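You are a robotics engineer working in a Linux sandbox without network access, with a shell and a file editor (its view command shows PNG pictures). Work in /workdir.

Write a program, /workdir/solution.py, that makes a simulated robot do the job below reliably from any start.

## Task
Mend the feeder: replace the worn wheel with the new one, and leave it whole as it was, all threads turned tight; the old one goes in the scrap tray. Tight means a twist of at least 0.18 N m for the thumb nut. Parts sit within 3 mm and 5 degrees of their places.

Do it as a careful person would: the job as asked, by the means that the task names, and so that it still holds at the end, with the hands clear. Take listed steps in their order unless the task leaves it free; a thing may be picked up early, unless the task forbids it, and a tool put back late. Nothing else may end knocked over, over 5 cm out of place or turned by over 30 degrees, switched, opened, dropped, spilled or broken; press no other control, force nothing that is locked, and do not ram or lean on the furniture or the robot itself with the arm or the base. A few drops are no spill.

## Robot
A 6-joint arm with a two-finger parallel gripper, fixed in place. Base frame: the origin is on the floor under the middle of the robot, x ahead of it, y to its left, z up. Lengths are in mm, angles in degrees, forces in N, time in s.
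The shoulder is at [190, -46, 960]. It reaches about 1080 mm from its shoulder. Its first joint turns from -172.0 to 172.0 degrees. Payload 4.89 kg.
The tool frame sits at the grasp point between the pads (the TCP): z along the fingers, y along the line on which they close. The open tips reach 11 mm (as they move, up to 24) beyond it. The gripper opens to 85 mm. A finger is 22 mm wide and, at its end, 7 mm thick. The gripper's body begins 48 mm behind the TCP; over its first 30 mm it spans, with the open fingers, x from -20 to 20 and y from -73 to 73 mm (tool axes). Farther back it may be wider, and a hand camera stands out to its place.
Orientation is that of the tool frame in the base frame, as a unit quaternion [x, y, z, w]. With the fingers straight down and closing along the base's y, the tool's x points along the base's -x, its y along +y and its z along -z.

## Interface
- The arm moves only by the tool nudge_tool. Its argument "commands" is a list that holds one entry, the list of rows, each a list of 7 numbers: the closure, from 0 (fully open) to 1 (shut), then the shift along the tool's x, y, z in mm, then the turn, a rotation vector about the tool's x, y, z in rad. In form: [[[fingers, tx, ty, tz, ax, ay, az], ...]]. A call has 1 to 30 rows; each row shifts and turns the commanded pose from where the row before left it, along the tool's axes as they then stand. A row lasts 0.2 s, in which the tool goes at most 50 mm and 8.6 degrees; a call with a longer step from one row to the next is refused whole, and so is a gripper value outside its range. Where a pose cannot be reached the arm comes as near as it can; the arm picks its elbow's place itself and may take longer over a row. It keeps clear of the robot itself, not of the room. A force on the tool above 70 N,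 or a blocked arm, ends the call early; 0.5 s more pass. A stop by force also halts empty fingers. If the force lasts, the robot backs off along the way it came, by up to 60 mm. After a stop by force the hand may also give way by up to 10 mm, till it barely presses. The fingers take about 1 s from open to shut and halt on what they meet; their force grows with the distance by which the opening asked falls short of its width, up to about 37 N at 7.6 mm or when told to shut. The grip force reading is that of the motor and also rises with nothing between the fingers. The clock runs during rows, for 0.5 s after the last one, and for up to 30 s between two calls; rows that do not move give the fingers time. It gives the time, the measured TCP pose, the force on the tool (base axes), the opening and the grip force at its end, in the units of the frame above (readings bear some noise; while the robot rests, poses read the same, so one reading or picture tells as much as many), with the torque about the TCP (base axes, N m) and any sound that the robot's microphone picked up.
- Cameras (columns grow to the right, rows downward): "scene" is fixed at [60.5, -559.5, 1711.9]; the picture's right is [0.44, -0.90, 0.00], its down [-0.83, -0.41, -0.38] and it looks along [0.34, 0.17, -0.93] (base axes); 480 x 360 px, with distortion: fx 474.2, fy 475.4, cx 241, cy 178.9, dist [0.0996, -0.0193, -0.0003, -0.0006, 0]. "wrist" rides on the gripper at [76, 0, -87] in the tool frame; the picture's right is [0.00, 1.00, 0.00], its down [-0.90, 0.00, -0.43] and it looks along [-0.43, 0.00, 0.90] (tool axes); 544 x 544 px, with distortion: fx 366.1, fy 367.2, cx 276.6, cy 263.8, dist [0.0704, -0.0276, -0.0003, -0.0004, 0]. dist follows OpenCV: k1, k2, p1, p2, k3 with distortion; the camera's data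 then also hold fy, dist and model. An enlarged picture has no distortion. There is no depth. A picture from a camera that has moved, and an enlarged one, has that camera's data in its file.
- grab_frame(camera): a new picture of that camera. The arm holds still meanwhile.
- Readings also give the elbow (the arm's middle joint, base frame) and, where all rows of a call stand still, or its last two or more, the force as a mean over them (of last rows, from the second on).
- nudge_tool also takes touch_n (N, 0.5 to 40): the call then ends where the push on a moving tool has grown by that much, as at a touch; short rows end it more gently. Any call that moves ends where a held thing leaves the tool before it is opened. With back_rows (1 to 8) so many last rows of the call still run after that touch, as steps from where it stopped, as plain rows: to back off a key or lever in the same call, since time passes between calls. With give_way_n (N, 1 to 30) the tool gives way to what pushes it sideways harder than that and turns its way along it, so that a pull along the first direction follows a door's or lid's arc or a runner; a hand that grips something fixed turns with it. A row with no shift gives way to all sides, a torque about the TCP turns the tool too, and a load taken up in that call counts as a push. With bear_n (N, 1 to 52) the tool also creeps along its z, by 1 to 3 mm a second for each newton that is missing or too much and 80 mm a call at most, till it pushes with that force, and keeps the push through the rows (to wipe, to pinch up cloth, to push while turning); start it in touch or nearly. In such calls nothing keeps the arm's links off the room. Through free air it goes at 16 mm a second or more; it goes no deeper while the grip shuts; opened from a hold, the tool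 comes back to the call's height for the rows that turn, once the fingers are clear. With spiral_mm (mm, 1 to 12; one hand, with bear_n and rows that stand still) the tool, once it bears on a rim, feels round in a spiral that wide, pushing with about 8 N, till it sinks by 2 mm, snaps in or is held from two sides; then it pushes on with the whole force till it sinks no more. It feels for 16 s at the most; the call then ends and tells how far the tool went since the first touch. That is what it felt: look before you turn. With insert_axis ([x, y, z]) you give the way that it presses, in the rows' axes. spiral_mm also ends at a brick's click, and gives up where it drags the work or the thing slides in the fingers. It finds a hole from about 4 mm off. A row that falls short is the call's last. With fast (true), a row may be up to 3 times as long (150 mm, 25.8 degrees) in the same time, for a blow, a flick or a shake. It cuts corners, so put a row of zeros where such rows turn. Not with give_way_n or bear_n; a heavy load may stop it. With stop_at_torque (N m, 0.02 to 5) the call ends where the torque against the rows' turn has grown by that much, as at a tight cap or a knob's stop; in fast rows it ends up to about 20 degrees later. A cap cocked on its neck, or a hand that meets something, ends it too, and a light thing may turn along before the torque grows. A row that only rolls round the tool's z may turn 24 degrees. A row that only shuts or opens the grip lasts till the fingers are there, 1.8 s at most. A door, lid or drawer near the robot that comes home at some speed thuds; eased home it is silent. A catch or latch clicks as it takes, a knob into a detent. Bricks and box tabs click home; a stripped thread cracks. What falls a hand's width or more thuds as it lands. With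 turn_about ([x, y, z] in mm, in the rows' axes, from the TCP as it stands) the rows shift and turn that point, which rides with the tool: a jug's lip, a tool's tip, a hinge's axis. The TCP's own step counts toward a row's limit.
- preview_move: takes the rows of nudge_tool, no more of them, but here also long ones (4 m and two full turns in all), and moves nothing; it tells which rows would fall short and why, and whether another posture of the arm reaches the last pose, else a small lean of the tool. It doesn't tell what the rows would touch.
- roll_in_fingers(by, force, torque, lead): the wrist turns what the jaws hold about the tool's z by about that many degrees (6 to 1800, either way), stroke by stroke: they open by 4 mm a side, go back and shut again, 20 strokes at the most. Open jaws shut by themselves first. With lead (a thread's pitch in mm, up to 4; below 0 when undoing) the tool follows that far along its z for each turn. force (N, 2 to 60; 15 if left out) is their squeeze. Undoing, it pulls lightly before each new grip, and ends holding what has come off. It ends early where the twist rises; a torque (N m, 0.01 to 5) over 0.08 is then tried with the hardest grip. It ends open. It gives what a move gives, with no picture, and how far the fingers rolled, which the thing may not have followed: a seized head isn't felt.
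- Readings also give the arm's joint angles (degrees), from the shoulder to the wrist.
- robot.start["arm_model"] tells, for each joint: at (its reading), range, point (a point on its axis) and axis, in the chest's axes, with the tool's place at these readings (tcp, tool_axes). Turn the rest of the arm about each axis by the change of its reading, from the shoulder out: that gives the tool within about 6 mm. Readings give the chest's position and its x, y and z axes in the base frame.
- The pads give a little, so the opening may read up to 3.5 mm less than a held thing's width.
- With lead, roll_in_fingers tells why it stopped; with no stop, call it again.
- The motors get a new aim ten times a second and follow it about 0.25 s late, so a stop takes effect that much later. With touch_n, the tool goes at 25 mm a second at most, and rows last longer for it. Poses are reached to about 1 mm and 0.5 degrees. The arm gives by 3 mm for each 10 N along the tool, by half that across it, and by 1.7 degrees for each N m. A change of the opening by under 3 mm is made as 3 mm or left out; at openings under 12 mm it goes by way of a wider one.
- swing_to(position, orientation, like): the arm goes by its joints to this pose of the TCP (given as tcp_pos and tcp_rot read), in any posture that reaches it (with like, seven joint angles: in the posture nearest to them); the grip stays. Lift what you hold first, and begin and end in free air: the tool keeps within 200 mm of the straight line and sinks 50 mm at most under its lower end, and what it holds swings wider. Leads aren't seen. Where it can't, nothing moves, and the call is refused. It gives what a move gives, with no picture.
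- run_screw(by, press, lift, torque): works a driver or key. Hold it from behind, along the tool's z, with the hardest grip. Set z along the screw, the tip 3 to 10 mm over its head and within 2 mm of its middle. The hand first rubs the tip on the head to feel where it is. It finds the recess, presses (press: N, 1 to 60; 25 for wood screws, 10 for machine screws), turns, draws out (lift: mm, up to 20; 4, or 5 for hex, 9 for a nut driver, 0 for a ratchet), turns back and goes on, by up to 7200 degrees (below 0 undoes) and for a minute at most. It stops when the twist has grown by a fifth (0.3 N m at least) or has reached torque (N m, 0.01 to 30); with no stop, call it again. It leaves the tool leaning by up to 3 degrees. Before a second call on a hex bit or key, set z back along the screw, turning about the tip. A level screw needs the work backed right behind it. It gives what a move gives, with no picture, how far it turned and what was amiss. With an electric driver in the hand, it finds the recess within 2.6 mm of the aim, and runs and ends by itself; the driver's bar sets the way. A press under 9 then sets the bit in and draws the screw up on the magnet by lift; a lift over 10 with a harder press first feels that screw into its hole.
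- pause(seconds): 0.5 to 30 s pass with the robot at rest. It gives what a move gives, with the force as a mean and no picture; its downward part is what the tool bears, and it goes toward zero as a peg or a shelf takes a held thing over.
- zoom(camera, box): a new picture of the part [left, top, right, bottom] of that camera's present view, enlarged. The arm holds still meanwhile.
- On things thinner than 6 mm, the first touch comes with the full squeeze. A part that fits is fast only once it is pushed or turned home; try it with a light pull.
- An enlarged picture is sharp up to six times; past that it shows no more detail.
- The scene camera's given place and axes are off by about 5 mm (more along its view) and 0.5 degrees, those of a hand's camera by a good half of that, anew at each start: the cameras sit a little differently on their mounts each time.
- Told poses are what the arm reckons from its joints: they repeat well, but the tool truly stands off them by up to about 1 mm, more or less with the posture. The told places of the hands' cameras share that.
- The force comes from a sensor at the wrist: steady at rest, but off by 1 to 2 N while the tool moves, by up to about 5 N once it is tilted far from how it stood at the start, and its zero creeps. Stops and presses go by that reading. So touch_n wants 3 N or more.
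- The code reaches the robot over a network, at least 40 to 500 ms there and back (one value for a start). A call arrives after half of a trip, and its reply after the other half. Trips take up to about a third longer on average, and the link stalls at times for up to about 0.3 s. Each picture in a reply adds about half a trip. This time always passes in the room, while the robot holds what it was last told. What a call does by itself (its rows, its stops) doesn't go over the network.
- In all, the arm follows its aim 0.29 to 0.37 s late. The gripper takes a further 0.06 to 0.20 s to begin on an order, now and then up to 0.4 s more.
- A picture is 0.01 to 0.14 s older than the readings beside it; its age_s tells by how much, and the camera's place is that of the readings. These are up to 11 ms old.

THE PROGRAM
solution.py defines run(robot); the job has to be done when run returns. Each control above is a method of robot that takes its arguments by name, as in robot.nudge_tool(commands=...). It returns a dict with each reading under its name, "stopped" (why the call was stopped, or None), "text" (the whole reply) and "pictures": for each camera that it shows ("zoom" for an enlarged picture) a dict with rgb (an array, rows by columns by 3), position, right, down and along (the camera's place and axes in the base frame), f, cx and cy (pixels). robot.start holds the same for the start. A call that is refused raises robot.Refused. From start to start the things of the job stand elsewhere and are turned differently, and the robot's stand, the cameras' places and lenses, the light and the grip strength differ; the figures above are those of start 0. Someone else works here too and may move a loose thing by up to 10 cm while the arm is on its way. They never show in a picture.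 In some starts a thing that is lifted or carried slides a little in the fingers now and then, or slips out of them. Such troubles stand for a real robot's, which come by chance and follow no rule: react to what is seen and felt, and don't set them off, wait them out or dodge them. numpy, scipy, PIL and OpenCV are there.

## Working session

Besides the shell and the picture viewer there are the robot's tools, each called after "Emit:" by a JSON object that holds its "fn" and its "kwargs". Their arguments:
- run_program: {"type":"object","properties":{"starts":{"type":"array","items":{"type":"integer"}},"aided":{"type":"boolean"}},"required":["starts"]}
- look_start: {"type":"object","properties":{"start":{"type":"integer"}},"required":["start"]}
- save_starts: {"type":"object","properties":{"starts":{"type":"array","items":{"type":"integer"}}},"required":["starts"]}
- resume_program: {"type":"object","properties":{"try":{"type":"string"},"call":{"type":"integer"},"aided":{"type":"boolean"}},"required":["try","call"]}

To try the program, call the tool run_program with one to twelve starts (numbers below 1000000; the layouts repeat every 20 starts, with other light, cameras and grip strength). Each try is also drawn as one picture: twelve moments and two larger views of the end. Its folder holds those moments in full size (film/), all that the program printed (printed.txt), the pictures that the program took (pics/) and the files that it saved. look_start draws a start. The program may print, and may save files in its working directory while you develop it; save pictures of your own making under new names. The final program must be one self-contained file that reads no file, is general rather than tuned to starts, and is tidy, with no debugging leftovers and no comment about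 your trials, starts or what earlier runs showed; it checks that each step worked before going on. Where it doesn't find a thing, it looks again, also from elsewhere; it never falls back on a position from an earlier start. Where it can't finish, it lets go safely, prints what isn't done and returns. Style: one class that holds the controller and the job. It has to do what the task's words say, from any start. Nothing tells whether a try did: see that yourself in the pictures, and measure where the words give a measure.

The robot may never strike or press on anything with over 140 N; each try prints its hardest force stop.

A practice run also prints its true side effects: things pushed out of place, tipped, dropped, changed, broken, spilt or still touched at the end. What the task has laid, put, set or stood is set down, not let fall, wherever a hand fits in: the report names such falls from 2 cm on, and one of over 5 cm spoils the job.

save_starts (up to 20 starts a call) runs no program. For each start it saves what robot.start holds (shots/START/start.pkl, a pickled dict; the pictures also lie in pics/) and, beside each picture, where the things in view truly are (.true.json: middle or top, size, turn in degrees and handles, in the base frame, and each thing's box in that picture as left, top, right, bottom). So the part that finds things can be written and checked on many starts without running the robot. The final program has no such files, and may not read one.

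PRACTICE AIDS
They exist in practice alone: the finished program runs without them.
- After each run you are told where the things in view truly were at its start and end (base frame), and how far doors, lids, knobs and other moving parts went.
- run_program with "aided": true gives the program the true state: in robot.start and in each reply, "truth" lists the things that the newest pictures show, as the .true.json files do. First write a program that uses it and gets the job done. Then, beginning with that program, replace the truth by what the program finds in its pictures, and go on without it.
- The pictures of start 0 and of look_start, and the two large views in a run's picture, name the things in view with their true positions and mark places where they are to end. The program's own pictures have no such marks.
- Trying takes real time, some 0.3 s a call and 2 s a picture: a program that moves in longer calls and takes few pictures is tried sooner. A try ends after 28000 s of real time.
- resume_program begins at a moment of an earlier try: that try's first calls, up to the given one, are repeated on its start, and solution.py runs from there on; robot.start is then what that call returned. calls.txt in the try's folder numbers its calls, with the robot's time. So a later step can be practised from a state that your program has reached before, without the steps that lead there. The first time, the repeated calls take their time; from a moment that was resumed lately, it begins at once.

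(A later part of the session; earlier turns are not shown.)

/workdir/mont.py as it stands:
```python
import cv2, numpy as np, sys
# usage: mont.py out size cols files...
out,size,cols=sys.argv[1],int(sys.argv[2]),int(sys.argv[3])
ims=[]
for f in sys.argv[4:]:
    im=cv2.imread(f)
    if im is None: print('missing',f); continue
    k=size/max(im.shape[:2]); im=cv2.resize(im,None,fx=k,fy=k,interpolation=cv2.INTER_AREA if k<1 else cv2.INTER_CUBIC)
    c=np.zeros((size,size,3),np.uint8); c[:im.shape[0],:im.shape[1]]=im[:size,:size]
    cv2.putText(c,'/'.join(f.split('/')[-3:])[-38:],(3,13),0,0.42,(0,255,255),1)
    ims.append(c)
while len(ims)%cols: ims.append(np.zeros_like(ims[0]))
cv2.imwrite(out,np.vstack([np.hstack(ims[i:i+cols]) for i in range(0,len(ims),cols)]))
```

View /workdir/pics/m1.png

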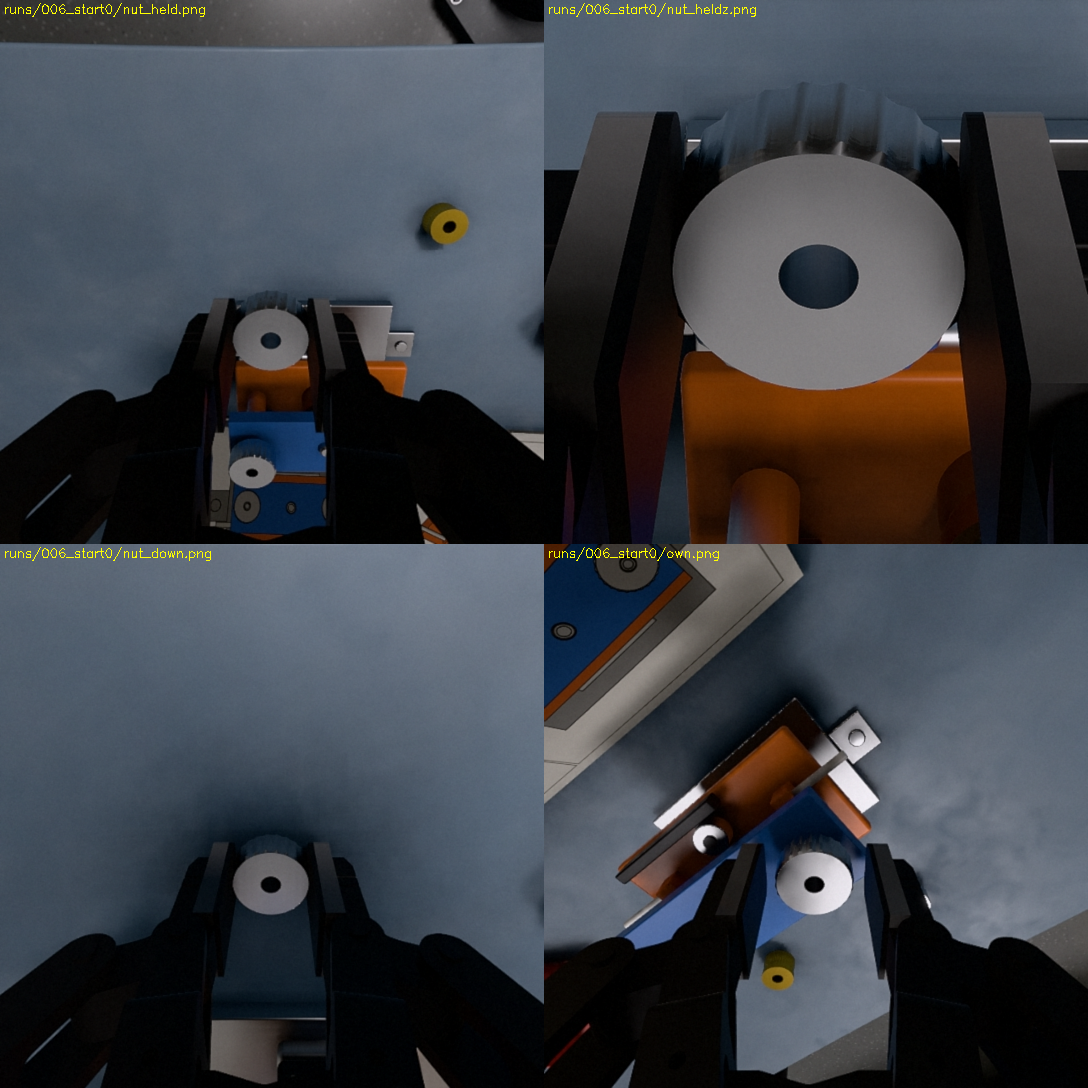

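```bash
cd /workdir; cat > lib.py <<'E'
import numpy as np, cv2, pickle, time
from scipy.spatial.transform import Rotation as Rot
np.set_printoptions(suppress=True, precision=2, linewidth=200)
def down(yaw, pitch=0.0):
    R0 = np.array([[-1.,0,0],[0,1,0],[0,0,-1]])
    return Rot.from_euler('z', yaw, degrees=True).as_matrix() @ R0 @ Rot.from_euler('y', pitch, degrees=True).as_matrix()
def mm(w): return float(np.clip(1-w/85.,0,1))
class Arm:
    def __init__(s, robot):
        s.r = robot; s.last = robot.start; s.grip = 0.0; s.sync()
    def sync(s): s.cp, s.cR = s.p, s.R
    @property
    def p(s): return np.array(s.last['tcp_pos'], float)
    @property
    def R(s): return Rot.from_quat(s.last['tcp_rot']).as_matrix()
    def show(s, tag):
        l=s.last
        extra={k:v for k,v in l.items() if k not in ('stopped','text','time_s','tcp_pos','tcp_rot','force','moment','opening','finger_force','joint angles','elbow','chest position','chest axes','truth','pictures','mean force') and not k.startswith('joints allow')}
        print(f"{tag} t{l['time_s']} p{l['tcp_pos']} e{np.round(s.p-s.cp,1)} r{np.round(np.degrees(Rot.from_matrix(s.R@s.cR.T).as_rotvec()),1)} F{l['force']} M{l['moment']} o{l['opening']}/{l['finger_force']:.0f}", (l['stopped'] or '')[:200], extra or '')
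    def call(s, name, **kw):
        s.last = getattr(s.r, name)(**kw)
        if name!='pause': s.sync()
        s.show(name); return s.last
    def send(s, rows, tag='rows', **kw):
        p0=s.cp.copy()
        s.last = s.r.nudge_tool(commands=[rows], **kw)
        for r in rows:
            s.cp = s.cp + s.cR @ np.array(r[1:4]); s.cR = s.cR @ Rot.from_rotvec(r[4:7]).as_matrix()
        s.grip=rows[-1][0]
        if 'bear_n' in kw or 'stop_at_torque' in kw and s.last['stopped']: s.sync()
        elif s.last['stopped']:
            d=s.cp-p0; n=np.linalg.norm(d)
            if n>0: s.cp=p0+d/n*((s.p-p0)@d/n)
        s.show(tag); return s.last
    def go(s, p, R=None, step=40., ang=8., **kw):
        p = np.array(p, float); R = s.cR if R is None else R
        p0, R0 = s.cp, s.cR
        rv = Rot.from_matrix(R0.T @ R).as_rotvec()
        n = int(max(1, np.ceil(np.linalg.norm(p-p0)/step), np.ceil(np.degrees(np.linalg.norm(rv))/ang)))
        rows = []
        for i in range(n):
            Ri = R0 @ Rot.from_rotvec(rv*i/n).as_matrix()
            rows.append([s.grip, *map(float, Ri.T @ (p-p0)/n), *map(float, rv/n)])
        while rows:
            s.send(rows[:30], 'go', **kw); rows = rows[30:]
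            if s.last['stopped']: break
        return s.last
    def trim(s, p, R, n=2):
        for i in range(n):
            s.go(s.cp+np.array(p)-s.p, R@s.R.T@s.cR)
            print('    left', np.round(s.p-p,1), np.round(np.degrees(Rot.from_matrix(s.R@R.T).as_rotvec()),2))
    def fingers(s, g):
        return s.send([[g,0,0,0,0,0,0]],'fingers')
    def snap(s, tag, cam='wrist', box=None):
        r = s.r.grab_frame(camera=cam) if box is None else s.r.zoom(camera=cam, box=box)
        pic = list(r['pictures'].values())[0] if box is not None else r['pictures'][cam]
        pickle.dump({k:v for k,v in r.items()}, open(f'{tag}.pkl','wb'))
        cv2.imwrite(f'{tag}.png', pic['rgb'][...,::-1])
        return r
def tr(r, *names):
    for t in r.get('truth', []):
        if any(n in t['name'] for n in names): print('   T', t['name'], t.get('centre'), t.get('yaw'), t.get('tilt'), t.get('foot_top_z'))
E
cat lib.py > solution.py; cat >> solution.py <<'E'

def run(robot):
    a = Arm(robot); a.grip=mm(34)
    n=13
    for k in range(6):
        a.fingers(1.0)
        a.send([[1.0,0,0,-24/360,0,0,-np.radians(23.99)]]*n+[[1.0,0,0,-1.5,0,0,0]]+[[1.0,0,0,0,0,0,0]]*2,'stroke')
        if a.last['force'][2]>-2.5: break
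        a.send([[1.0,0,0,1.5,0,0,0]])
        a.fingers(mm(34))
        a.send([[mm(34),0,0,0,0,0,np.radians(23.99)]]*n)
    tr(a.snap('own'),'nut')
    a.go(a.cp+[0,0,25], step=5, touch_n=6)
    a.go([340,-610,905], down(0))
    a.call('pause',seconds=1)
    a.trim([340,-610,905], down(0))
    a.go([340,-610,775], down(0))
    a.go([340,-610,755], down(0), step=2, touch_n=4)
    a.fingers(mm(40))
    a.go([340,-610,900], down(0))
    a.go([455,-530,900], down(0))
    a.fingers(0)
    a.snap('nonuts'); a.snap('nonutsz',box=[130,150,410,430])
    a.go([455,-530,900], down(-90))
    a.fingers(mm(56))
    a.go([455,-530,852], step=10, touch_n=5)
    a.trim([455,-530,852], down(-90))
    a.snap('cover_pre')
    a.fingers(1.0)
    a.go([455,-530,880], step=3, touch_n=10)
    a.go([455,-530,910])
    tr(a.snap('cover_held'),'cover')
    a.go([370,-680,910], down(-90))
    a.go([370,-680,772])
    a.go([370,-680,745], step=2, touch_n=4)
    a.fingers(mm(56))
    a.go([370,-680,900])
    a.fingers(0)
    a.go([455,-530,900], down(0))
    tr(a.snap('open'),'cover','bush'); a.snap('openz',box=[130,150,410,430])
    a.go([430,-530,900], down(0,25))
    a.snap('openv'); a.snap('openvz',box=[130,200,410,480])
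E
```

```text
(no output)
```

Emit:
{"fn": "resume_program", "kwargs": {"try": "runs/006_start0", "call": 42, "aided": true}}

```text
start 0: the program ran to its end; ended at 336 s after 38 calls; force stops 0; side effects: none; picture: runs/007_start0/film.png
truly, at the start (base frame, mm): new wheel middle [350.0, -444.0, 748.0], turned -169.0 degrees; spacer bush middle [455.0, -530.0, 824.0], turned -90.0 degrees; feeder cover middle [455.0, -530.0, 835.0], turned -90.0 degrees; thumb nut middle [455.0, -488.0, 846.0], turned -90.0 degrees; thumb nut middle [455.0, -572.0, 846.0], turned -90.0 degrees; worn wheel middle [455.0, -530.0, 809.0], turned -90.0 degrees; scrap tray top [431.0, -285.0, 744.0], turned -124.0 degrees
truly, at the end (base frame, mm): new wheel middle [350.0, -444.0, 748.0], turned -169.0 degrees; spacer bush middle [455.0, -530.0, 824.0], turned -90.0 degrees; feeder cover middle [454.0, -530.0, 835.0], turned -90.0 degrees; thumb nut middle [340.0, -561.0, 747.0], turned -125.0 degrees; thumb nut middle [455.0, -572.0, 847.0], turned -48.0 degrees; scrap tray top [431.0, -285.0, 744.0], turned -124.0 degrees; feeder leaflet middle [641.0, -425.0, 873.0], turned -93.0 degrees; scrap tray middle [431.0, -285.0, 752.0], turned -124.0 degrees
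 -0.  -0. ] F[0.1, 0.3, 0.1] M[-0.06, 0.01, 0.01] o56.1/0  
    left [-0.1  0.1  0.3] [-0.16 -0.   -0.  ]
go t308.7 p[454.8, -530.1, 852.3] e[-0.4 -0.   0.7] r[ 0.2 -0.2 -0. ] F[0.4, 0.0, 0.2] M[-0.02, 0.05, 0.0] o56.1/0  
    left [-0.2 -0.1  0.3] [ 0.57 -0.24 -0.  ]
fingers t311.6 p[454.8, -530.0, 852.3] e[-0.4  0.1  0.7] r[ 0.2 -0.2 -0. ] F[0.2, 0.1, 0.1] M[-0.05, 0.04, 0.0] o39.9/36  
go t313.3 p[454.8, -530.2, 852.5] e[-0.4 -0.1 -0. ] r[ 0.4 -0.4 -0. ] F[0.1, 0.2, 0.1] M[-0.09, 0.03, 0.0] o39.9/36 stopped in row 4: the force on the tool changed by as much as was asked; the commanded pose now lies on the row's line, as far along as the tool got {'stopped in row 4': "the force on the tool changed by as much as was asked; the commanded pose now lies on the row's line, as far along as the tool got"}
go t314.6 p[455.1, -530.4, 911.3] e[ 0.1 -0.4  0. ] r[ 0.1 -0.2  0.2] F[-0.3, 0.3, -0.5] M[-0.06, -0.04, 0.0] o26.7/1 stopped in row 2: the held thing left the tool; the commanded pose is now the measured one {'stopped in row 2': 'the held thing left the tool; the commanded pose is now the measured one'}
   T feeder cover [454.0, -530.0, 835.0] -90.0 0 [831.0, 839.0]
go t317.9 p[370.9, -680.2, 909.8] e[ 0.9 -0.2 -0.2] r[ 0.2 -0.4  0.2] F[0.3, 0.8, -0.2] M[-0.13, 0.03, -0.01] o0.0/30  
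go t320.6 p[370.8, -679.8, 771.8] e[ 0.8  0.2 -0.2] r[ 0.2 -0.4  0.2] F[0.3, 0.2, 0.0] M[-0.04, 0.04, 0.0] o0.0/30  
go t322.6 p[370.8, -680.0, 764.3] e[0.8 0.  0. ] r[ 0.2 -0.4  0.2] F[-0.2, 0.6, 0.3] M[-0.12, -0.02, 0.0] o0.0/30 stopped in row 6: the force on the tool changed by as much as was asked; the commanded pose now lies on the row's line, as far along as the tool got {'stopped in row 6': "the force on the tool changed by as much as was asked; the commanded pose now lies on the row's line, as far along as the tool got"}
fingers t324.6 p[371.0, -680.0, 764.6] e[1.  0.  0.3] r[ 0.2 -0.4  0.2] F[-0.1, 0.5, 0.0] M[-0.09, -0.02, 0.01] o56.1/0  
go t326.4 p[370.5, -680.7, 899.5] e[ 0.5 -0.7 -0.5] r[ 0.2 -0.4  0.2] F[0.3, 0.3, 0.0] M[-0.07, 0.05, 0.0] o56.1/0  
fingers t328.1 p[370.5, -680.7, 899.6] e[ 0.5 -0.7 -0.4] r[ 0.2 -0.4  0.2] F[0.3, 0.4, -0.3] M[-0.07, 0.05, 0.0] o85.2/0  
go t331.5 p[455.5, -530.5, 900.6] e[ 0.5 -0.5  0.6] r[-0.1  0.   0.2] F[0.1, 0.1, 0.2] M[-0.03, -0.01, 0.0] o85.2/0  
   T feeder cover [454.0, -530.0, 835.0] -90.0 0 [831.0, 839.0]
go t334.5 p[430.9, -530.8, 900.7] e[ 0.9 -0.8  0.7] r[ 0.1 -0.3  0.1] F[0.9, -0.1, 0.4] M[0.01, 0.08, -0.01] o85.2/0
```

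```bash
cd /workdir; d=$(ls -d runs/* | tail -1); cat $d/printed.txt | cut -c1-200;  python3 mont.py pics/m1.png 544 3 $d/nonutsz.png $d/cover_pre.png $d/cover_held.png $d/open.png $d/openz.png $d/openvz.png
```

```text
fingers t272.1 p[454.7, -572.5, 881.7] e[0. 0. 0.] r[-0.   0.   0.1] F[0.2, 0.0, 0.0] M[-0.01, 0.02, 0.0] o0.0/30  
stroke t276.2 p[454.9, -571.9, 884.6] e[0.2 0.6 0.5] r[-0.1 -0.  -0.4] F[0.1, 0.3, -0.7] M[-0.06, 0.01, 0.0] o0.0/29  
   T thumb nut [340.0, -561.0, 747.0] -125.0 0 [740.0, 755.0]
   T thumb nut [455.0, -572.0, 847.0] -50.0 0 [839.0, 854.0]
go t278.9 p[454.0, -572.5, 909.7] e[-0.7 -0.   0.6] r[-0.1 -0.  -0.4] F[0.0, -0.1, -0.5] M[-0.01, -0.01, -0.01] o0.0/30  
go t281.7 p[339.7, -609.9, 905.9] e[-0.3  0.1  0.9] r[ 0.3  0.1 -0.1] F[0.2, -0.1, -0.2] M[0.0, 0.03, -0.01] o0.0/30  
pause t283.6 p[339.7, -609.8, 905.6] e[-0.3  0.2  0.6] r[ 0.3  0.1 -0. ] F[0.3, -0.1, -0.5] M[-0.01, 0.04, -0.01] o0.0/30  
go t284.7 p[339.7, -610.2, 904.9] e[-0.6 -0.   0.5] r[ 0.1 -0.   0. ] F[0.3, 0.2, -0.2] M[-0.06, 0.04, 0.0] o0.0/30  
    left [-0.3 -0.2 -0.1] [-0.23 -0.11  0.  ]
go t285.9 p[339.7, -610.0, 904.9] e[-0.9 -0.   0.4] r[-0.1 -0.1 -0. ] F[0.4, 0.3, 0.0] M[-0.07, 0.06, 0.0] o0.0/30  
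    left [-0.3  0.  -0.1] [-0.23 -0.11  0.  ]
go t287.7 p[339.6, -609.7, 775.5] e[-0.4  0.3  0.5] r[ 0.1 -0.  -0. ] F[0.3, 0.2, -0.2] M[-0.05, 0.03, 0.0] o0.0/30  
go t290.2 p[339.8, -609.9, 764.1] e[-0.2  0.1  0. ] r[-0. -0.  0.] F[0.1, 0.2, 0.3] M[-0.03, 0.01, 0.0] o0.0/30 stopped in row 9: the force on the tool changed by as much as was asked; the commanded p
fingers t292.1 p[339.9, -609.9, 764.1] e[-0.1  0.1  0. ] r[-0. -0.  0.] F[0.0, 0.2, 0.0] M[-0.06, -0.01, 0.0] o39.9/0  
go t293.8 p[340.0, -609.4, 900.6] e[-0.   0.6  0.6] r[-0.1 -0.1 -0. ] F[0.3, 0.4, -0.2] M[-0.07, 0.04, 0.0] o39.9/0  
go t295.6 p[454.9, -530.3, 900.3] e[-0.1 -0.3  0.3] r[-0.1  0.1 -0. ] F[0.2, 0.6, -0.3] M[-0.11, 0.0, 0.0] o39.9/0  
fingers t297.3 p[454.9, -530.3, 900.3] e[-0.1 -0.3  0.3] r[0. 0. 0.] F[0.0, 0.4, -0.2] M[-0.09, -0.01, 0.01] o85.2/0  
go t301.8 p[455.0, -530.3, 900.3] e[-0.  -0.3  0.3] r[-0.2 -0.  -0.2] F[0.3, 0.0, -0.2] M[-0.02, 0.03, 0.01] o85.2/0  
fingers t303.4 p[455.0, -530.3, 900.3] e[-0.  -0.3  0.3] r[-0.2 -0.  -0. ] F[0.3, -0.2, -0.2] M[0.01, 0.04, 0.0] o56.1/0  
go t306.3 p[454.9, -530.0, 852.1] e[-0.1 -0.   0.1] r[-0.2 -0.  -0. ] F[0.2, 0.4, 0.0] M[-0.08, 0.04, 0.02] o56.1/0  
go t307.5 p[454.9, -529.9, 852.3] e[-0.2  0.1  0.4] r[-0.3 -0.  -0. ] F[0.1, 0.3, 0.1] M[-0.06, 0.01, 0.01] o56.1/0  
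    left [-0.1  0.1  0.3] [-0.16 -0.   -0.  ]
go t308.7 p[454.8, -530.1, 852.3] e[-0.4 -0.   0.7] r[ 0.2 -0.2 -0. ] F[0.4, 0.0, 0.2] M[-0.02, 0.05, 0.0] o56.1/0  
    left [-0.2 -0.1  0.3] [ 0.57 -0.24 -0.  ]
fingers t311.6 p[454.8, -530.0, 852.3] e[-0.4  0.1  0.7] r[ 0.2 -0.2 -0. ] F[0.2, 0.1, 0.1] M[-0.05, 0.04, 0.0] o39.9/36  
go t313.3 p[454.8, -530.2, 852.5] e[-0.4 -0.1 -0. ] r[ 0.4 -0.4 -0. ] F[0.1, 0.2, 0.1] M[-0.09, 0.03, 0.0] o39.9/36 stopped in row 4: the force on the tool changed by as much as was asked; the command
go t314.6 p[455.1, -530.4, 911.3] e[ 0.1 -0.4  0. ] r[ 0.1 -0.2  0.2] F[-0.3, 0.3, -0.5] M[-0.06, -0.04, 0.0] o26.7/1 stopped in row 2: the held thing left the tool; the commanded pose is now the meas
   T feeder cover [454.0, -530.0, 835.0] -90.0 0 [831.0, 839.0]
go t317.9 p[370.9, -680.2, 909.8] e[ 0.9 -0.2 -0.2] r[ 0.2 -0.4  0.2] F[0.3, 0.8, -0.2] M[-0.13, 0.03, -0.01] o0.0/30  
go t320.6 p[370.8, -679.8, 771.8] e[ 0.8  0.2 -0.2] r[ 0.2 -0.4  0.2] F[0.3, 0.2, 0.0] M[-0.04, 0.04, 0.0] o0.0/30  
go t322.6 p[370.8, -680.0, 764.3] e[0.8 0.  0. ] r[ 0.2 -0.4  0.2] F[-0.2, 0.6, 0.3] M[-0.12, -0.02, 0.0] o0.0/30 stopped in row 6: the force on the tool changed by as much as was asked; the commanded
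fingers t324.6 p[371.0, -680.0, 764.6] e[1.  0.  0.3] r[ 0.2 -0.4  0.2] F[-0.1, 0.5, 0.0] M[-0.09, -0.02, 0.01] o56.1/0  
go t326.4 p[370.5, -680.7, 899.5] e[ 0.5 -0.7 -0.5] r[ 0.2 -0.4  0.2] F[0.3, 0.3, 0.0] M[-0.07, 0.05, 0.0] o56.1/0  
fingers t328.1 p[370.5, -680.7, 899.6] e[ 0.5 -0.7 -0.4] r[ 0.2 -0.4  0.2] F[0.3, 0.4, -0.3] M[-0.07, 0.05, 0.0] o85.2/0  
go t331.5 p[455.5, -530.5, 900.6] e[ 0.5 -0.5  0.6] r[-0.1  0.   0.2] F[0.1, 0.1, 0.2] M[-0.03, -0.01, 0.0] o85.2/0  
   T feeder cover [454.0, -530.0, 835.0] -90.0 0 [831.0, 839.0]
go t334.5 p[430.9, -530.8, 900.7] e[ 0.9 -0.8  0.7] r[ 0.1 -0.3  0.1] F[0.9, -0.1, 0.4] M[0.01, 0.08, -0.01] o85.2/0  
```

View /workdir/pics/m1.png

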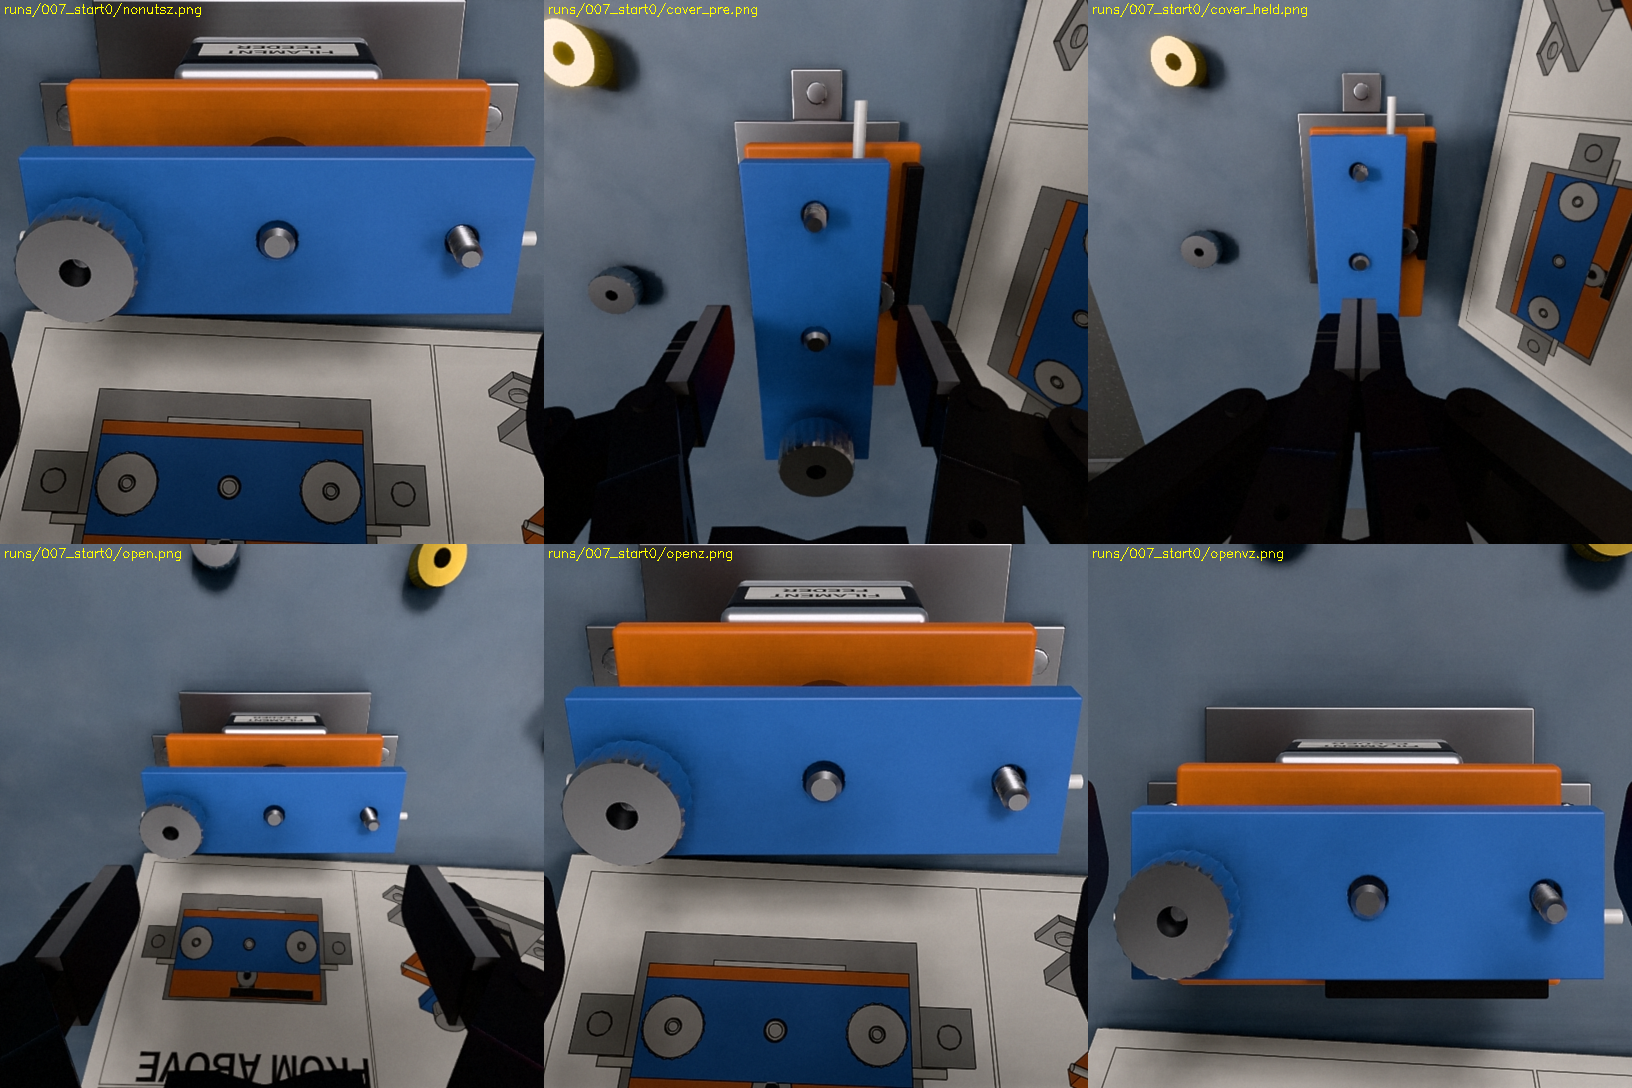

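```bash
cd /workdir; sed -i "s/(l\['stopped'\] or '')\[:200\], extra or '')/(l['stopped'] or '')[:70], {k:v for k,v in extra.items() if not k.startswith('stopped')} or '')/" lib.py
cat lib.py > solution.py; cat >> solution.py <<'E'

Z=[0,0,0,0,0,0]
def put(a, xy, z, w, R=None):
    a.go([*xy,905], R)
    a.go([*xy,z+10])
    a.go([*xy,z-10], step=2, touch_n=4)
    a.fingers(mm(w))
    a.go([*xy,905])
def undo(a, xy):
    a.go([*xy,900], down(-110)); a.go([*xy,900], down(-220))
    a.fingers(mm(36))
    a.go([*xy,865], step=10)
    n=13
    for k in range(12):
        a.fingers(1.0)
        a.send([[1.0,0,0,-24/360,0,0,-np.radians(23.99)]]*n+[[1.0,0,0,-1.5,0,0,0]]+[[1.0,*Z]]*2,'stroke')
        if a.last['force'][2]>-2.0: break
        a.send([[1.0,0,0,1.5,0,0,0],[mm(35),*Z]]+[[mm(35),0,0,0,0,0,np.radians(23.99)]]*n)
    tr(a.snap('own'),'nut')
    a.go(a.cp+[0,0,15], step=5, touch_n=6)
    a.go([*xy,905])
def run(robot):
    a = Arm(robot)
    a.go([455,-488,1000], down(0))
    undo(a,[455,-488]); put(a,[340,-540],765,38,down(0))
    undo(a,[455,-572]); put(a,[340,-600],765,38,down(0))
    a.fingers(mm(54))
    a.go([455,-530,900], down(-90))
    a.go([455,-530,853], step=10, touch_n=5)
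    a.fingers(1.0)
    a.go([455,-530,880], step=3, touch_n=10)
    a.go([455,-530,910])
    tr(a.snap('cover_held'),'cover')
    put(a,[400,-700],763,54)
    a.fingers(0)
    a.go([455,-530,890], down(0))
    tr(a.snap('open'),'cover','bush'); a.snap('openz',box=[130,150,410,430])
    a.go([430,-530,890], down(0,25))
    a.snap('openvz',box=[130,200,410,480])
    a.go([455,-530,900], down(0))
    a.fingers(mm(28))
    a.go([455,-530,843], step=5, touch_n=4)
    a.snap('bush_pre'); a.snap('bush_scene','scene',box=[270,150,350,210])
    a.fingers(1.0)
    a.go([455,-530,875], step=3, touch_n=25)
    a.go([455,-530,905])
    tr(a.snap('bush_held',box=[190,220,350,380]),'bush')
    put(a,[340,-660],765,30)
    a.fingers(mm(33))
    a.go([455,-530,880], down(0))
    a.snap('wheel_above',box=[130,150,410,430])
    a.go([455,-530,828], step=5, touch_n=4)
    a.snap('wheel_pre'); a.snap('wheel_scene','scene',box=[270,150,350,210])
    a.fingers(1.0)
    a.go([455,-530,875], step=3, touch_n=25)
    a.go([455,-530,905])
    tr(a.snap('worn_held',box=[190,220,350,380]),'worn')
    put(a,[431,-285],770,34)
    a.fingers(0)
    a.go([455,-530,880], down(0))
    tr(a.snap('bare',box=[130,150,410,430]),'worn')
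    a.go([430,-530,880], down(0,25))
    a.snap('barev',box=[130,200,410,480])
    a.go([390,-530,850], down(0,-30))
    a.snap('bares',box=[130,200,410,480])
    a.go([390,-530,900], down(0))
E
```

```text
(no output)
```

Emit:
{"fn": "run_program", "kwargs": {"starts": [0], "aided": true}}

```text
start 0: the program ran to its end; ended at 283 s after 120 calls; force stops 0; side effects: none; picture: runs/008_start0/film.png
truly, at the start (base frame, mm): new wheel middle [350.0, -444.0, 748.0], turned -169.0 degrees; spacer bush middle [455.0, -530.0, 824.0], turned -90.0 degrees; feeder cover middle [455.0, -530.0, 835.0], turned -90.0 degrees; thumb nut middle [455.0, -488.0, 846.0], turned -90.0 degrees; thumb nut middle [455.0, -572.0, 846.0], turned -90.0 degrees; worn wheel middle [455.0, -530.0, 809.0], turned -90.0 degrees; scrap tray top [431.0, -285.0, 744.0], turned -124.0 degrees
truly, at the end (base frame, mm): new wheel middle [350.0, -444.0, 748.0], turned -169.0 degrees; spacer bush middle [339.0, -660.0, 747.0], turned -90.0 degrees; feeder cover middle [399.0, -699.0, 744.0], turned -90.0 degrees; thumb nut middle [340.0, -540.0, 747.0], turned -154.0 degrees; thumb nut middle [339.0, -599.0, 747.0], turned -159.0 degrees; worn wheel middle [433.0, -285.0, 752.0], turned -90.0 degrees; scrap tray top [431.0, -285.0, 744.0], turned -124.0 degrees; feeder leaflet middle [641.0, -425.0, 873.0], turned -93.0 degrees; scrap tray middle [431.0, -285.0, 752.0], turned -124.0 degrees
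[ 0.2 -0.  -0.3] F[0.6, 0.3, 0.4] M[-0.07, 0.07, 0.0] o18.0/37 stopped in row 7: the force on the tool changed by as much as was aske 
fingers t242.9 p[339.0, -659.9, 767.6] e[-1.   0.1  0. ] r[ 0.2 -0.  -0.3] F[0.4, 0.3, 0.2] M[-0.06, 0.05, 0.0] o30.0/0  
go t244.7 p[339.0, -659.6, 905.3] e[-1.   0.4  0.3] r[ 0.2 -0.  -0.3] F[0.2, 0.1, -0.5] M[-0.02, 0.01, -0.01] o30.0/0  
fingers t246.5 p[339.0, -659.7, 905.1] e[-1.   0.3  0.1] r[ 0.2 -0.  -0.3] F[0.3, 0.1, -0.5] M[-0.02, 0.03, -0.01] o32.7/0  
go t248.4 p[455.6, -529.9, 879.5] e[ 0.6  0.1 -0.5] r[ 0.1  0.1 -0.3] F[0.3, 0.2, 0.0] M[-0.05, 0.02, -0.01] o32.7/0  
go t252.2 p[455.2, -530.4, 829.3] e[ 0.2 -0.4  1.3] r[ 0.1 -0.  -0.3] F[0.0, 0.6, 1.6] M[-0.15, 0.01, 0.01] o32.7/0  
fingers t254.9 p[455.2, -530.3, 827.7] e[ 0.2 -0.3 -0.3] r[ 0.1 -0.  -0.3] F[-0.2, 1.2, -0.3] M[-0.09, 0.01, 0.01] o24.0/37  
go t259.0 p[455.4, -530.1, 873.9] e[ 0.4 -0.1 -1.1] r[ 0.1 -0.  -0.3] F[0.1, 0.1, -1.2] M[-0.03, 0.0, -0.01] o24.0/37  
go t260.2 p[455.1, -530.4, 904.9] e[ 0.1 -0.4 -0.1] r[ 0.1 -0.  -0.5] F[0.4, 0.4, -0.9] M[-0.07, 0.05, -0.01] o24.0/36  
   T worn wheel [455.0, -530.0, 886.0] -90.0 0 [878.0, 894.0]
go t263.2 p[433.4, -285.2, 904.2] e[ 2.4 -0.2 -0.8] r[ 0.1 -0.  -0.3] F[0.2, 0.5, -0.6] M[-0.08, 0.01, 0.0] o24.0/37  
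go t264.9 p[433.1, -285.0, 779.5] e[ 2.1 -0.  -0.5] r[ 0.1 -0.  -0.3] F[0.4, 0.1, -0.9] M[-0.04, 0.06, 0.01] o24.0/37  
go t267.3 p[433.2, -285.0, 770.8] e[ 2.2 -0.   0. ] r[ 0.1 -0.  -0.5] F[0.0, -0.3, 0.4] M[0.02, 0.02, 0.01] o24.0/37 stopped in row 8: the force on the tool changed by as much as was aske 
fingers t268.9 p[433.2, -285.0, 770.8] e[ 2.2 -0.   0. ] r[ 0.1 -0.  -0.5] F[0.0, -0.3, 0.2] M[0.02, 0.0, 0.01] o33.9/0  
go t270.6 p[433.0, -285.0, 904.8] e[ 2.  -0.  -0.2] r[ 0.1 -0.  -0.5] F[0.1, 0.3, -0.5] M[-0.06, 0.01, -0.01] o33.9/0  
fingers t272.6 p[433.0, -285.0, 904.9] e[ 2.  -0.  -0.1] r[ 0.1 -0.  -0.3] F[0.1, 0.3, -0.4] M[-0.06, 0.02, -0.01] o85.2/0  
go t275.0 p[454.9, -531.4, 878.5] e[-0.1 -1.4 -1.5] r[ 0.3 -0.  -0.5] F[0.4, 0.5, -0.2] M[-0.1, 0.05, 0.0] o85.2/0  
   T worn wheel [433.0, -285.0, 752.0] -90.0 0 [744.0, 760.0]
go t277.4 p[431.2, -530.4, 879.6] e[ 1.2 -0.4 -0.4] r[ 0.1 -0.  -0.4] F[1.0, 0.0, -0.6] M[-0.01, 0.16, 0.01] o85.2/0  
go t280.3 p[389.7, -530.0, 849.8] e[-0.3  0.  -0.2] r[-0.  -0.  -0.4] F[-0.7, 0.6, -0.3] M[-0.12, -0.13, 0.0] o85.2/0  
go t282.6 p[390.3, -529.8, 899.0] e[ 0.3  0.2 -1. ] r[ 0.1 -0.2 -0.3] F[0.0, 0.2, -1.0] M[-0.06, -0.01, 0.0] o85.2/0
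```

```bash
cd /workdir; d=$(ls -d runs/* | tail -1); grep -E "^stroke|stopped|   T|fingers.*/3" $d/printed.txt | cut -c1-150;  python3 mont.py pics/m1.png 460 4 $d/{cover_held,openz,openvz,bush_pre,bush_held,wheel_above,wheel_pre,wheel_scene,worn_held,bare,barev,bares}.png
```

```text
fingers t16.7 p[455.6, -488.2, 865.8] e[ 0.6 -0.2  0.8] r[ 0.3  0.  -0.2] F[1.1, 1.3, 0.6] M[0.09, -0.07, 0.03] o26.1/37  
stroke t20.9 p[455.4, -488.3, 866.5] e[ 0.4 -0.3 -0.9] r[-0.1  0.1 -0.1] F[0.3, -0.1, -5.4] M[-0.07, -0.01, 0.01] o26.1/36  
fingers t27.0 p[455.7, -488.3, 867.0] e[ 0.7 -0.3  1.1] r[ 0.2 -0.2 -0.1] F[1.0, 1.4, 0.1] M[-0.02, -0.05, 0.0] o25.5/37  
stroke t31.2 p[455.2, -488.5, 867.7] e[ 0.2 -0.5 -0.5] r[ 0.2  0.  -0.1] F[0.6, 0.5, -5.8] M[-0.09, -0.1, 0.01] o25.5/37  
fingers t36.9 p[455.4, -488.2, 868.1] e[ 0.4 -0.2  1.4] r[ 0.2 -0.1 -0.1] F[1.4, 1.8, 0.5] M[0.01, -0.02, -0.02] o24.9/37  
stroke t41.1 p[455.4, -488.1, 869.1] e[ 0.4 -0.1 -0. ] r[-0.2 -0.  -0.1] F[0.2, -0.3, -5.7] M[-0.04, 0.01, -0.02] o24.9/37  
fingers t46.7 p[455.6, -488.2, 869.6] e[ 0.6 -0.2  2. ] r[ 0.1  0.1 -0.2] F[0.7, 0.9, 0.4] M[-0.02, -0.02, 0.0] o26.1/37  
stroke t50.9 p[455.1, -488.3, 870.3] e[ 0.1 -0.3  0.3] r[ 0.  -0.   0.1] F[0.0, -0.1, -5.8] M[-0.03, -0.03, 0.02] o26.1/37  
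fingers t56.9 p[455.9, -488.6, 870.7] e[ 0.9 -0.6  2.2] r[ 0.2  0.2 -0.1] F[1.5, 1.6, 0.1] M[-0.01, -0.03, 0.0] o25.5/37  
stroke t61.1 p[455.2, -488.7, 871.4] e[ 0.2 -0.7  0.6] r[ 0.1  0.1 -0.1] F[0.3, 0.2, -5.6] M[-0.07, -0.04, 0.02] o25.5/37  
fingers t67.1 p[455.3, -487.9, 872.3] e[0.3 0.1 3. ] r[ 0.3  0.  -0.2] F[0.9, 1.2, 0.3] M[-0.03, -0.02, -0.04] o25.2/36  
stroke t71.2 p[455.1, -488.0, 873.2] e[0.1 0.  1.5] r[-0.2 -0.  -0.1] F[0.3, 0.2, -2.7] M[-0.07, 0.03, 0.02] o24.9/37  
fingers t77.8 p[455.1, -488.1, 873.4] e[ 0.1 -0.1  3.2] r[ 0.3 -0.1 -0.1] F[0.1, 0.5, 0.0] M[-0.1, 0.0, -0.01] o26.1/37  
stroke t81.9 p[455.2, -487.8, 875.9] e[0.2 0.2 3.3] r[-0.1 -0.1 -0.2] F[0.0, 0.1, -0.6] M[-0.02, -0.01, -0.01] o26.1/37  
   T thumb nut [455.0, -488.0, 854.0] -67.0 0 [847.0, 862.0]
   T thumb nut [455.0, -572.0, 846.0] -90.0 0 [839.0, 854.0]
go t92.8 p[340.4, -539.8, 769.2] e[0.4 0.2 0. ] r[-0.  -0.  -0.5] F[-0.1, 0.3, 0.6] M[-0.04, -0.01, 0.01] o25.5/37 stopped in row 7: the force on the 
fingers t108.8 p[455.2, -572.0, 864.5] e[ 0.2 -0.  -0.5] r[ 0.3 -0.2 -0.1] F[1.8, 2.7, 0.9] M[-0.14, 0.02, -0.01] o26.1/37  
stroke t113.0 p[455.3, -571.9, 865.3] e[ 0.3  0.1 -2.1] r[ 0.2  0.1 -0.4] F[4.0, 1.0, -3.8] M[-0.06, 0.03, -0.03] o26.1/37  
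fingers t119.2 p[455.4, -571.9, 865.7] e[ 0.4  0.1 -0.2] r[ 0.1 -0.  -0.4] F[1.6, 2.3, 0.4] M[-0.05, -0.04, 0.0] o25.5/37  
stroke t123.4 p[455.1, -572.0, 866.4] e[ 0.1 -0.  -1.8] r[ 0.1 -0.1 -0.4] F[3.6, 0.9, -4.3] M[-0.07, -0.03, 0.0] o25.5/37  
fingers t129.6 p[455.1, -571.8, 866.9] e[0.1 0.2 0.2] r[ 0.1  0.1 -0.4] F[1.5, 2.0, 0.4] M[-0.01, -0.02, -0.03] o24.9/36  
stroke t133.7 p[455.4, -572.0, 867.7] e[ 0.4 -0.  -1.4] r[-0.  -0.  -0.4] F[3.6, 1.0, -4.1] M[-0.08, -0.02, -0.04] o24.9/37  
fingers t139.7 p[455.4, -572.1, 868.4] e[ 0.4 -0.1  0.8] r[ 0.2 -0.2 -0.3] F[1.6, 2.3, 0.4] M[-0.03, -0.03, -0.01] o26.1/37  
stroke t143.9 p[455.3, -571.9, 869.2] e[ 0.3  0.1 -0.8] r[ 0.  -0.2 -0.4] F[3.0, 0.3, -4.0] M[-0.08, -0.04, -0.01] o26.1/36  
fingers t149.8 p[455.2, -572.0, 869.7] e[ 0.2 -0.   1.2] r[ 0.2 -0.2 -0.3] F[1.9, 1.8, 0.5] M[0.04, 0.0, 0.01] o25.5/36  
stroke t154.0 p[455.5, -572.4, 870.5] e[ 0.5 -0.4 -0.3] r[-0.   0.2  0.1] F[3.5, 1.0, -4.7] M[-0.07, -0.04, -0.02] o25.5/38  
fingers t160.0 p[455.6, -572.3, 870.9] e[ 0.6 -0.3  1.6] r[ 0.1  0.1 -0.2] F[1.9, 1.9, 0.3] M[0.02, -0.01, -0.02] o25.2/37  
stroke t164.1 p[455.1, -572.3, 871.5] e[ 0.1 -0.3 -0.2] r[-0.1 -0.1 -0.2] F[4.2, 0.4, -4.3] M[-0.02, 0.09, -0.02] o25.2/37  
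fingers t170.1 p[455.2, -572.2, 871.9] e[ 0.2 -0.2  1.7] r[ 0.2 -0.1 -0.4] F[1.7, 1.8, 0.3] M[0.04, -0.03, 0.0] o26.1/37  
stroke t174.2 p[454.5, -572.2, 874.7] e[-0.5 -0.2  2.1] r[ 0.  -0.2 -0.6] F[0.2, -0.2, -0.7] M[0.05, -0.04, -0.02] o26.1/37  
   T thumb nut [340.0, -540.0, 747.0] -154.0 0 [740.0, 755.0]
   T thumb nut [455.0, -572.0, 854.0] -67.0 0 [847.0, 862.0]
go t185.1 p[339.5, -599.1, 768.2] e[-0.5  0.9  0. ] r[ 0.   0.2 -0.3] F[0.0, 0.5, 0.6] M[-0.06, 0.01, 0.01] o26.1/37 stopped in row 8: the force on th
fingers t198.3 p[455.1, -530.6, 852.8] e[ 0.1 -0.6 -0.2] r[ 0.2  0.2 -0.2] F[0.2, 0.6, 0.4] M[-0.09, 0.03, 0.01] o39.9/36  
   T feeder cover [455.0, -530.0, 892.0] -90.0 0 [888.0, 896.0]
go t208.8 p[398.9, -700.0, 762.9] e[-1.1  0.   0. ] r[ 0.2  0.2 -0.2] F[-0.1, 0.1, 0.3] M[-0.04, 0.02, 0.0] o39.9/36 stopped in row 7: the force on th
   T spacer bush [455.0, -530.0, 824.0] -90.0 0 [817.0, 830.0]
   T feeder cover [399.0, -699.0, 744.0] -90.0 0 [740.0, 748.0]
fingers t230.3 p[455.1, -530.3, 844.6] e[ 0.1 -0.3  1.6] r[ 0.2 -0.  -0.3] F[0.1, 0.3, 0.1] M[-0.06, 0.01, -0.01] o18.0/37  
   T spacer bush [456.0, -531.0, 885.0] -90.0 0 [878.0, 891.0]
go t241.4 p[339.0, -659.9, 767.6] e[-1.   0.1  0. ] r[ 0.2 -0.  -0.3] F[0.6, 0.3, 0.4] M[-0.07, 0.07, 0.0] o18.0/37 stopped in row 7: the force on the
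fingers t254.9 p[455.2, -530.3, 827.7] e[ 0.2 -0.3 -0.3] r[ 0.1 -0.  -0.3] F[-0.2, 1.2, -0.3] M[-0.09, 0.01, 0.01] o24.0/37  
   T worn wheel [455.0, -530.0, 886.0] -90.0 0 [878.0, 894.0]
go t267.3 p[433.2, -285.0, 770.8] e[ 2.2 -0.   0. ] r[ 0.1 -0.  -0.5] F[0.0, -0.3, 0.4] M[0.02, 0.02, 0.01] o24.0/37 stopped in row 8: the force on th
   T worn wheel [433.0, -285.0, 752.0] -90.0 0 [744.0, 760.0]
```

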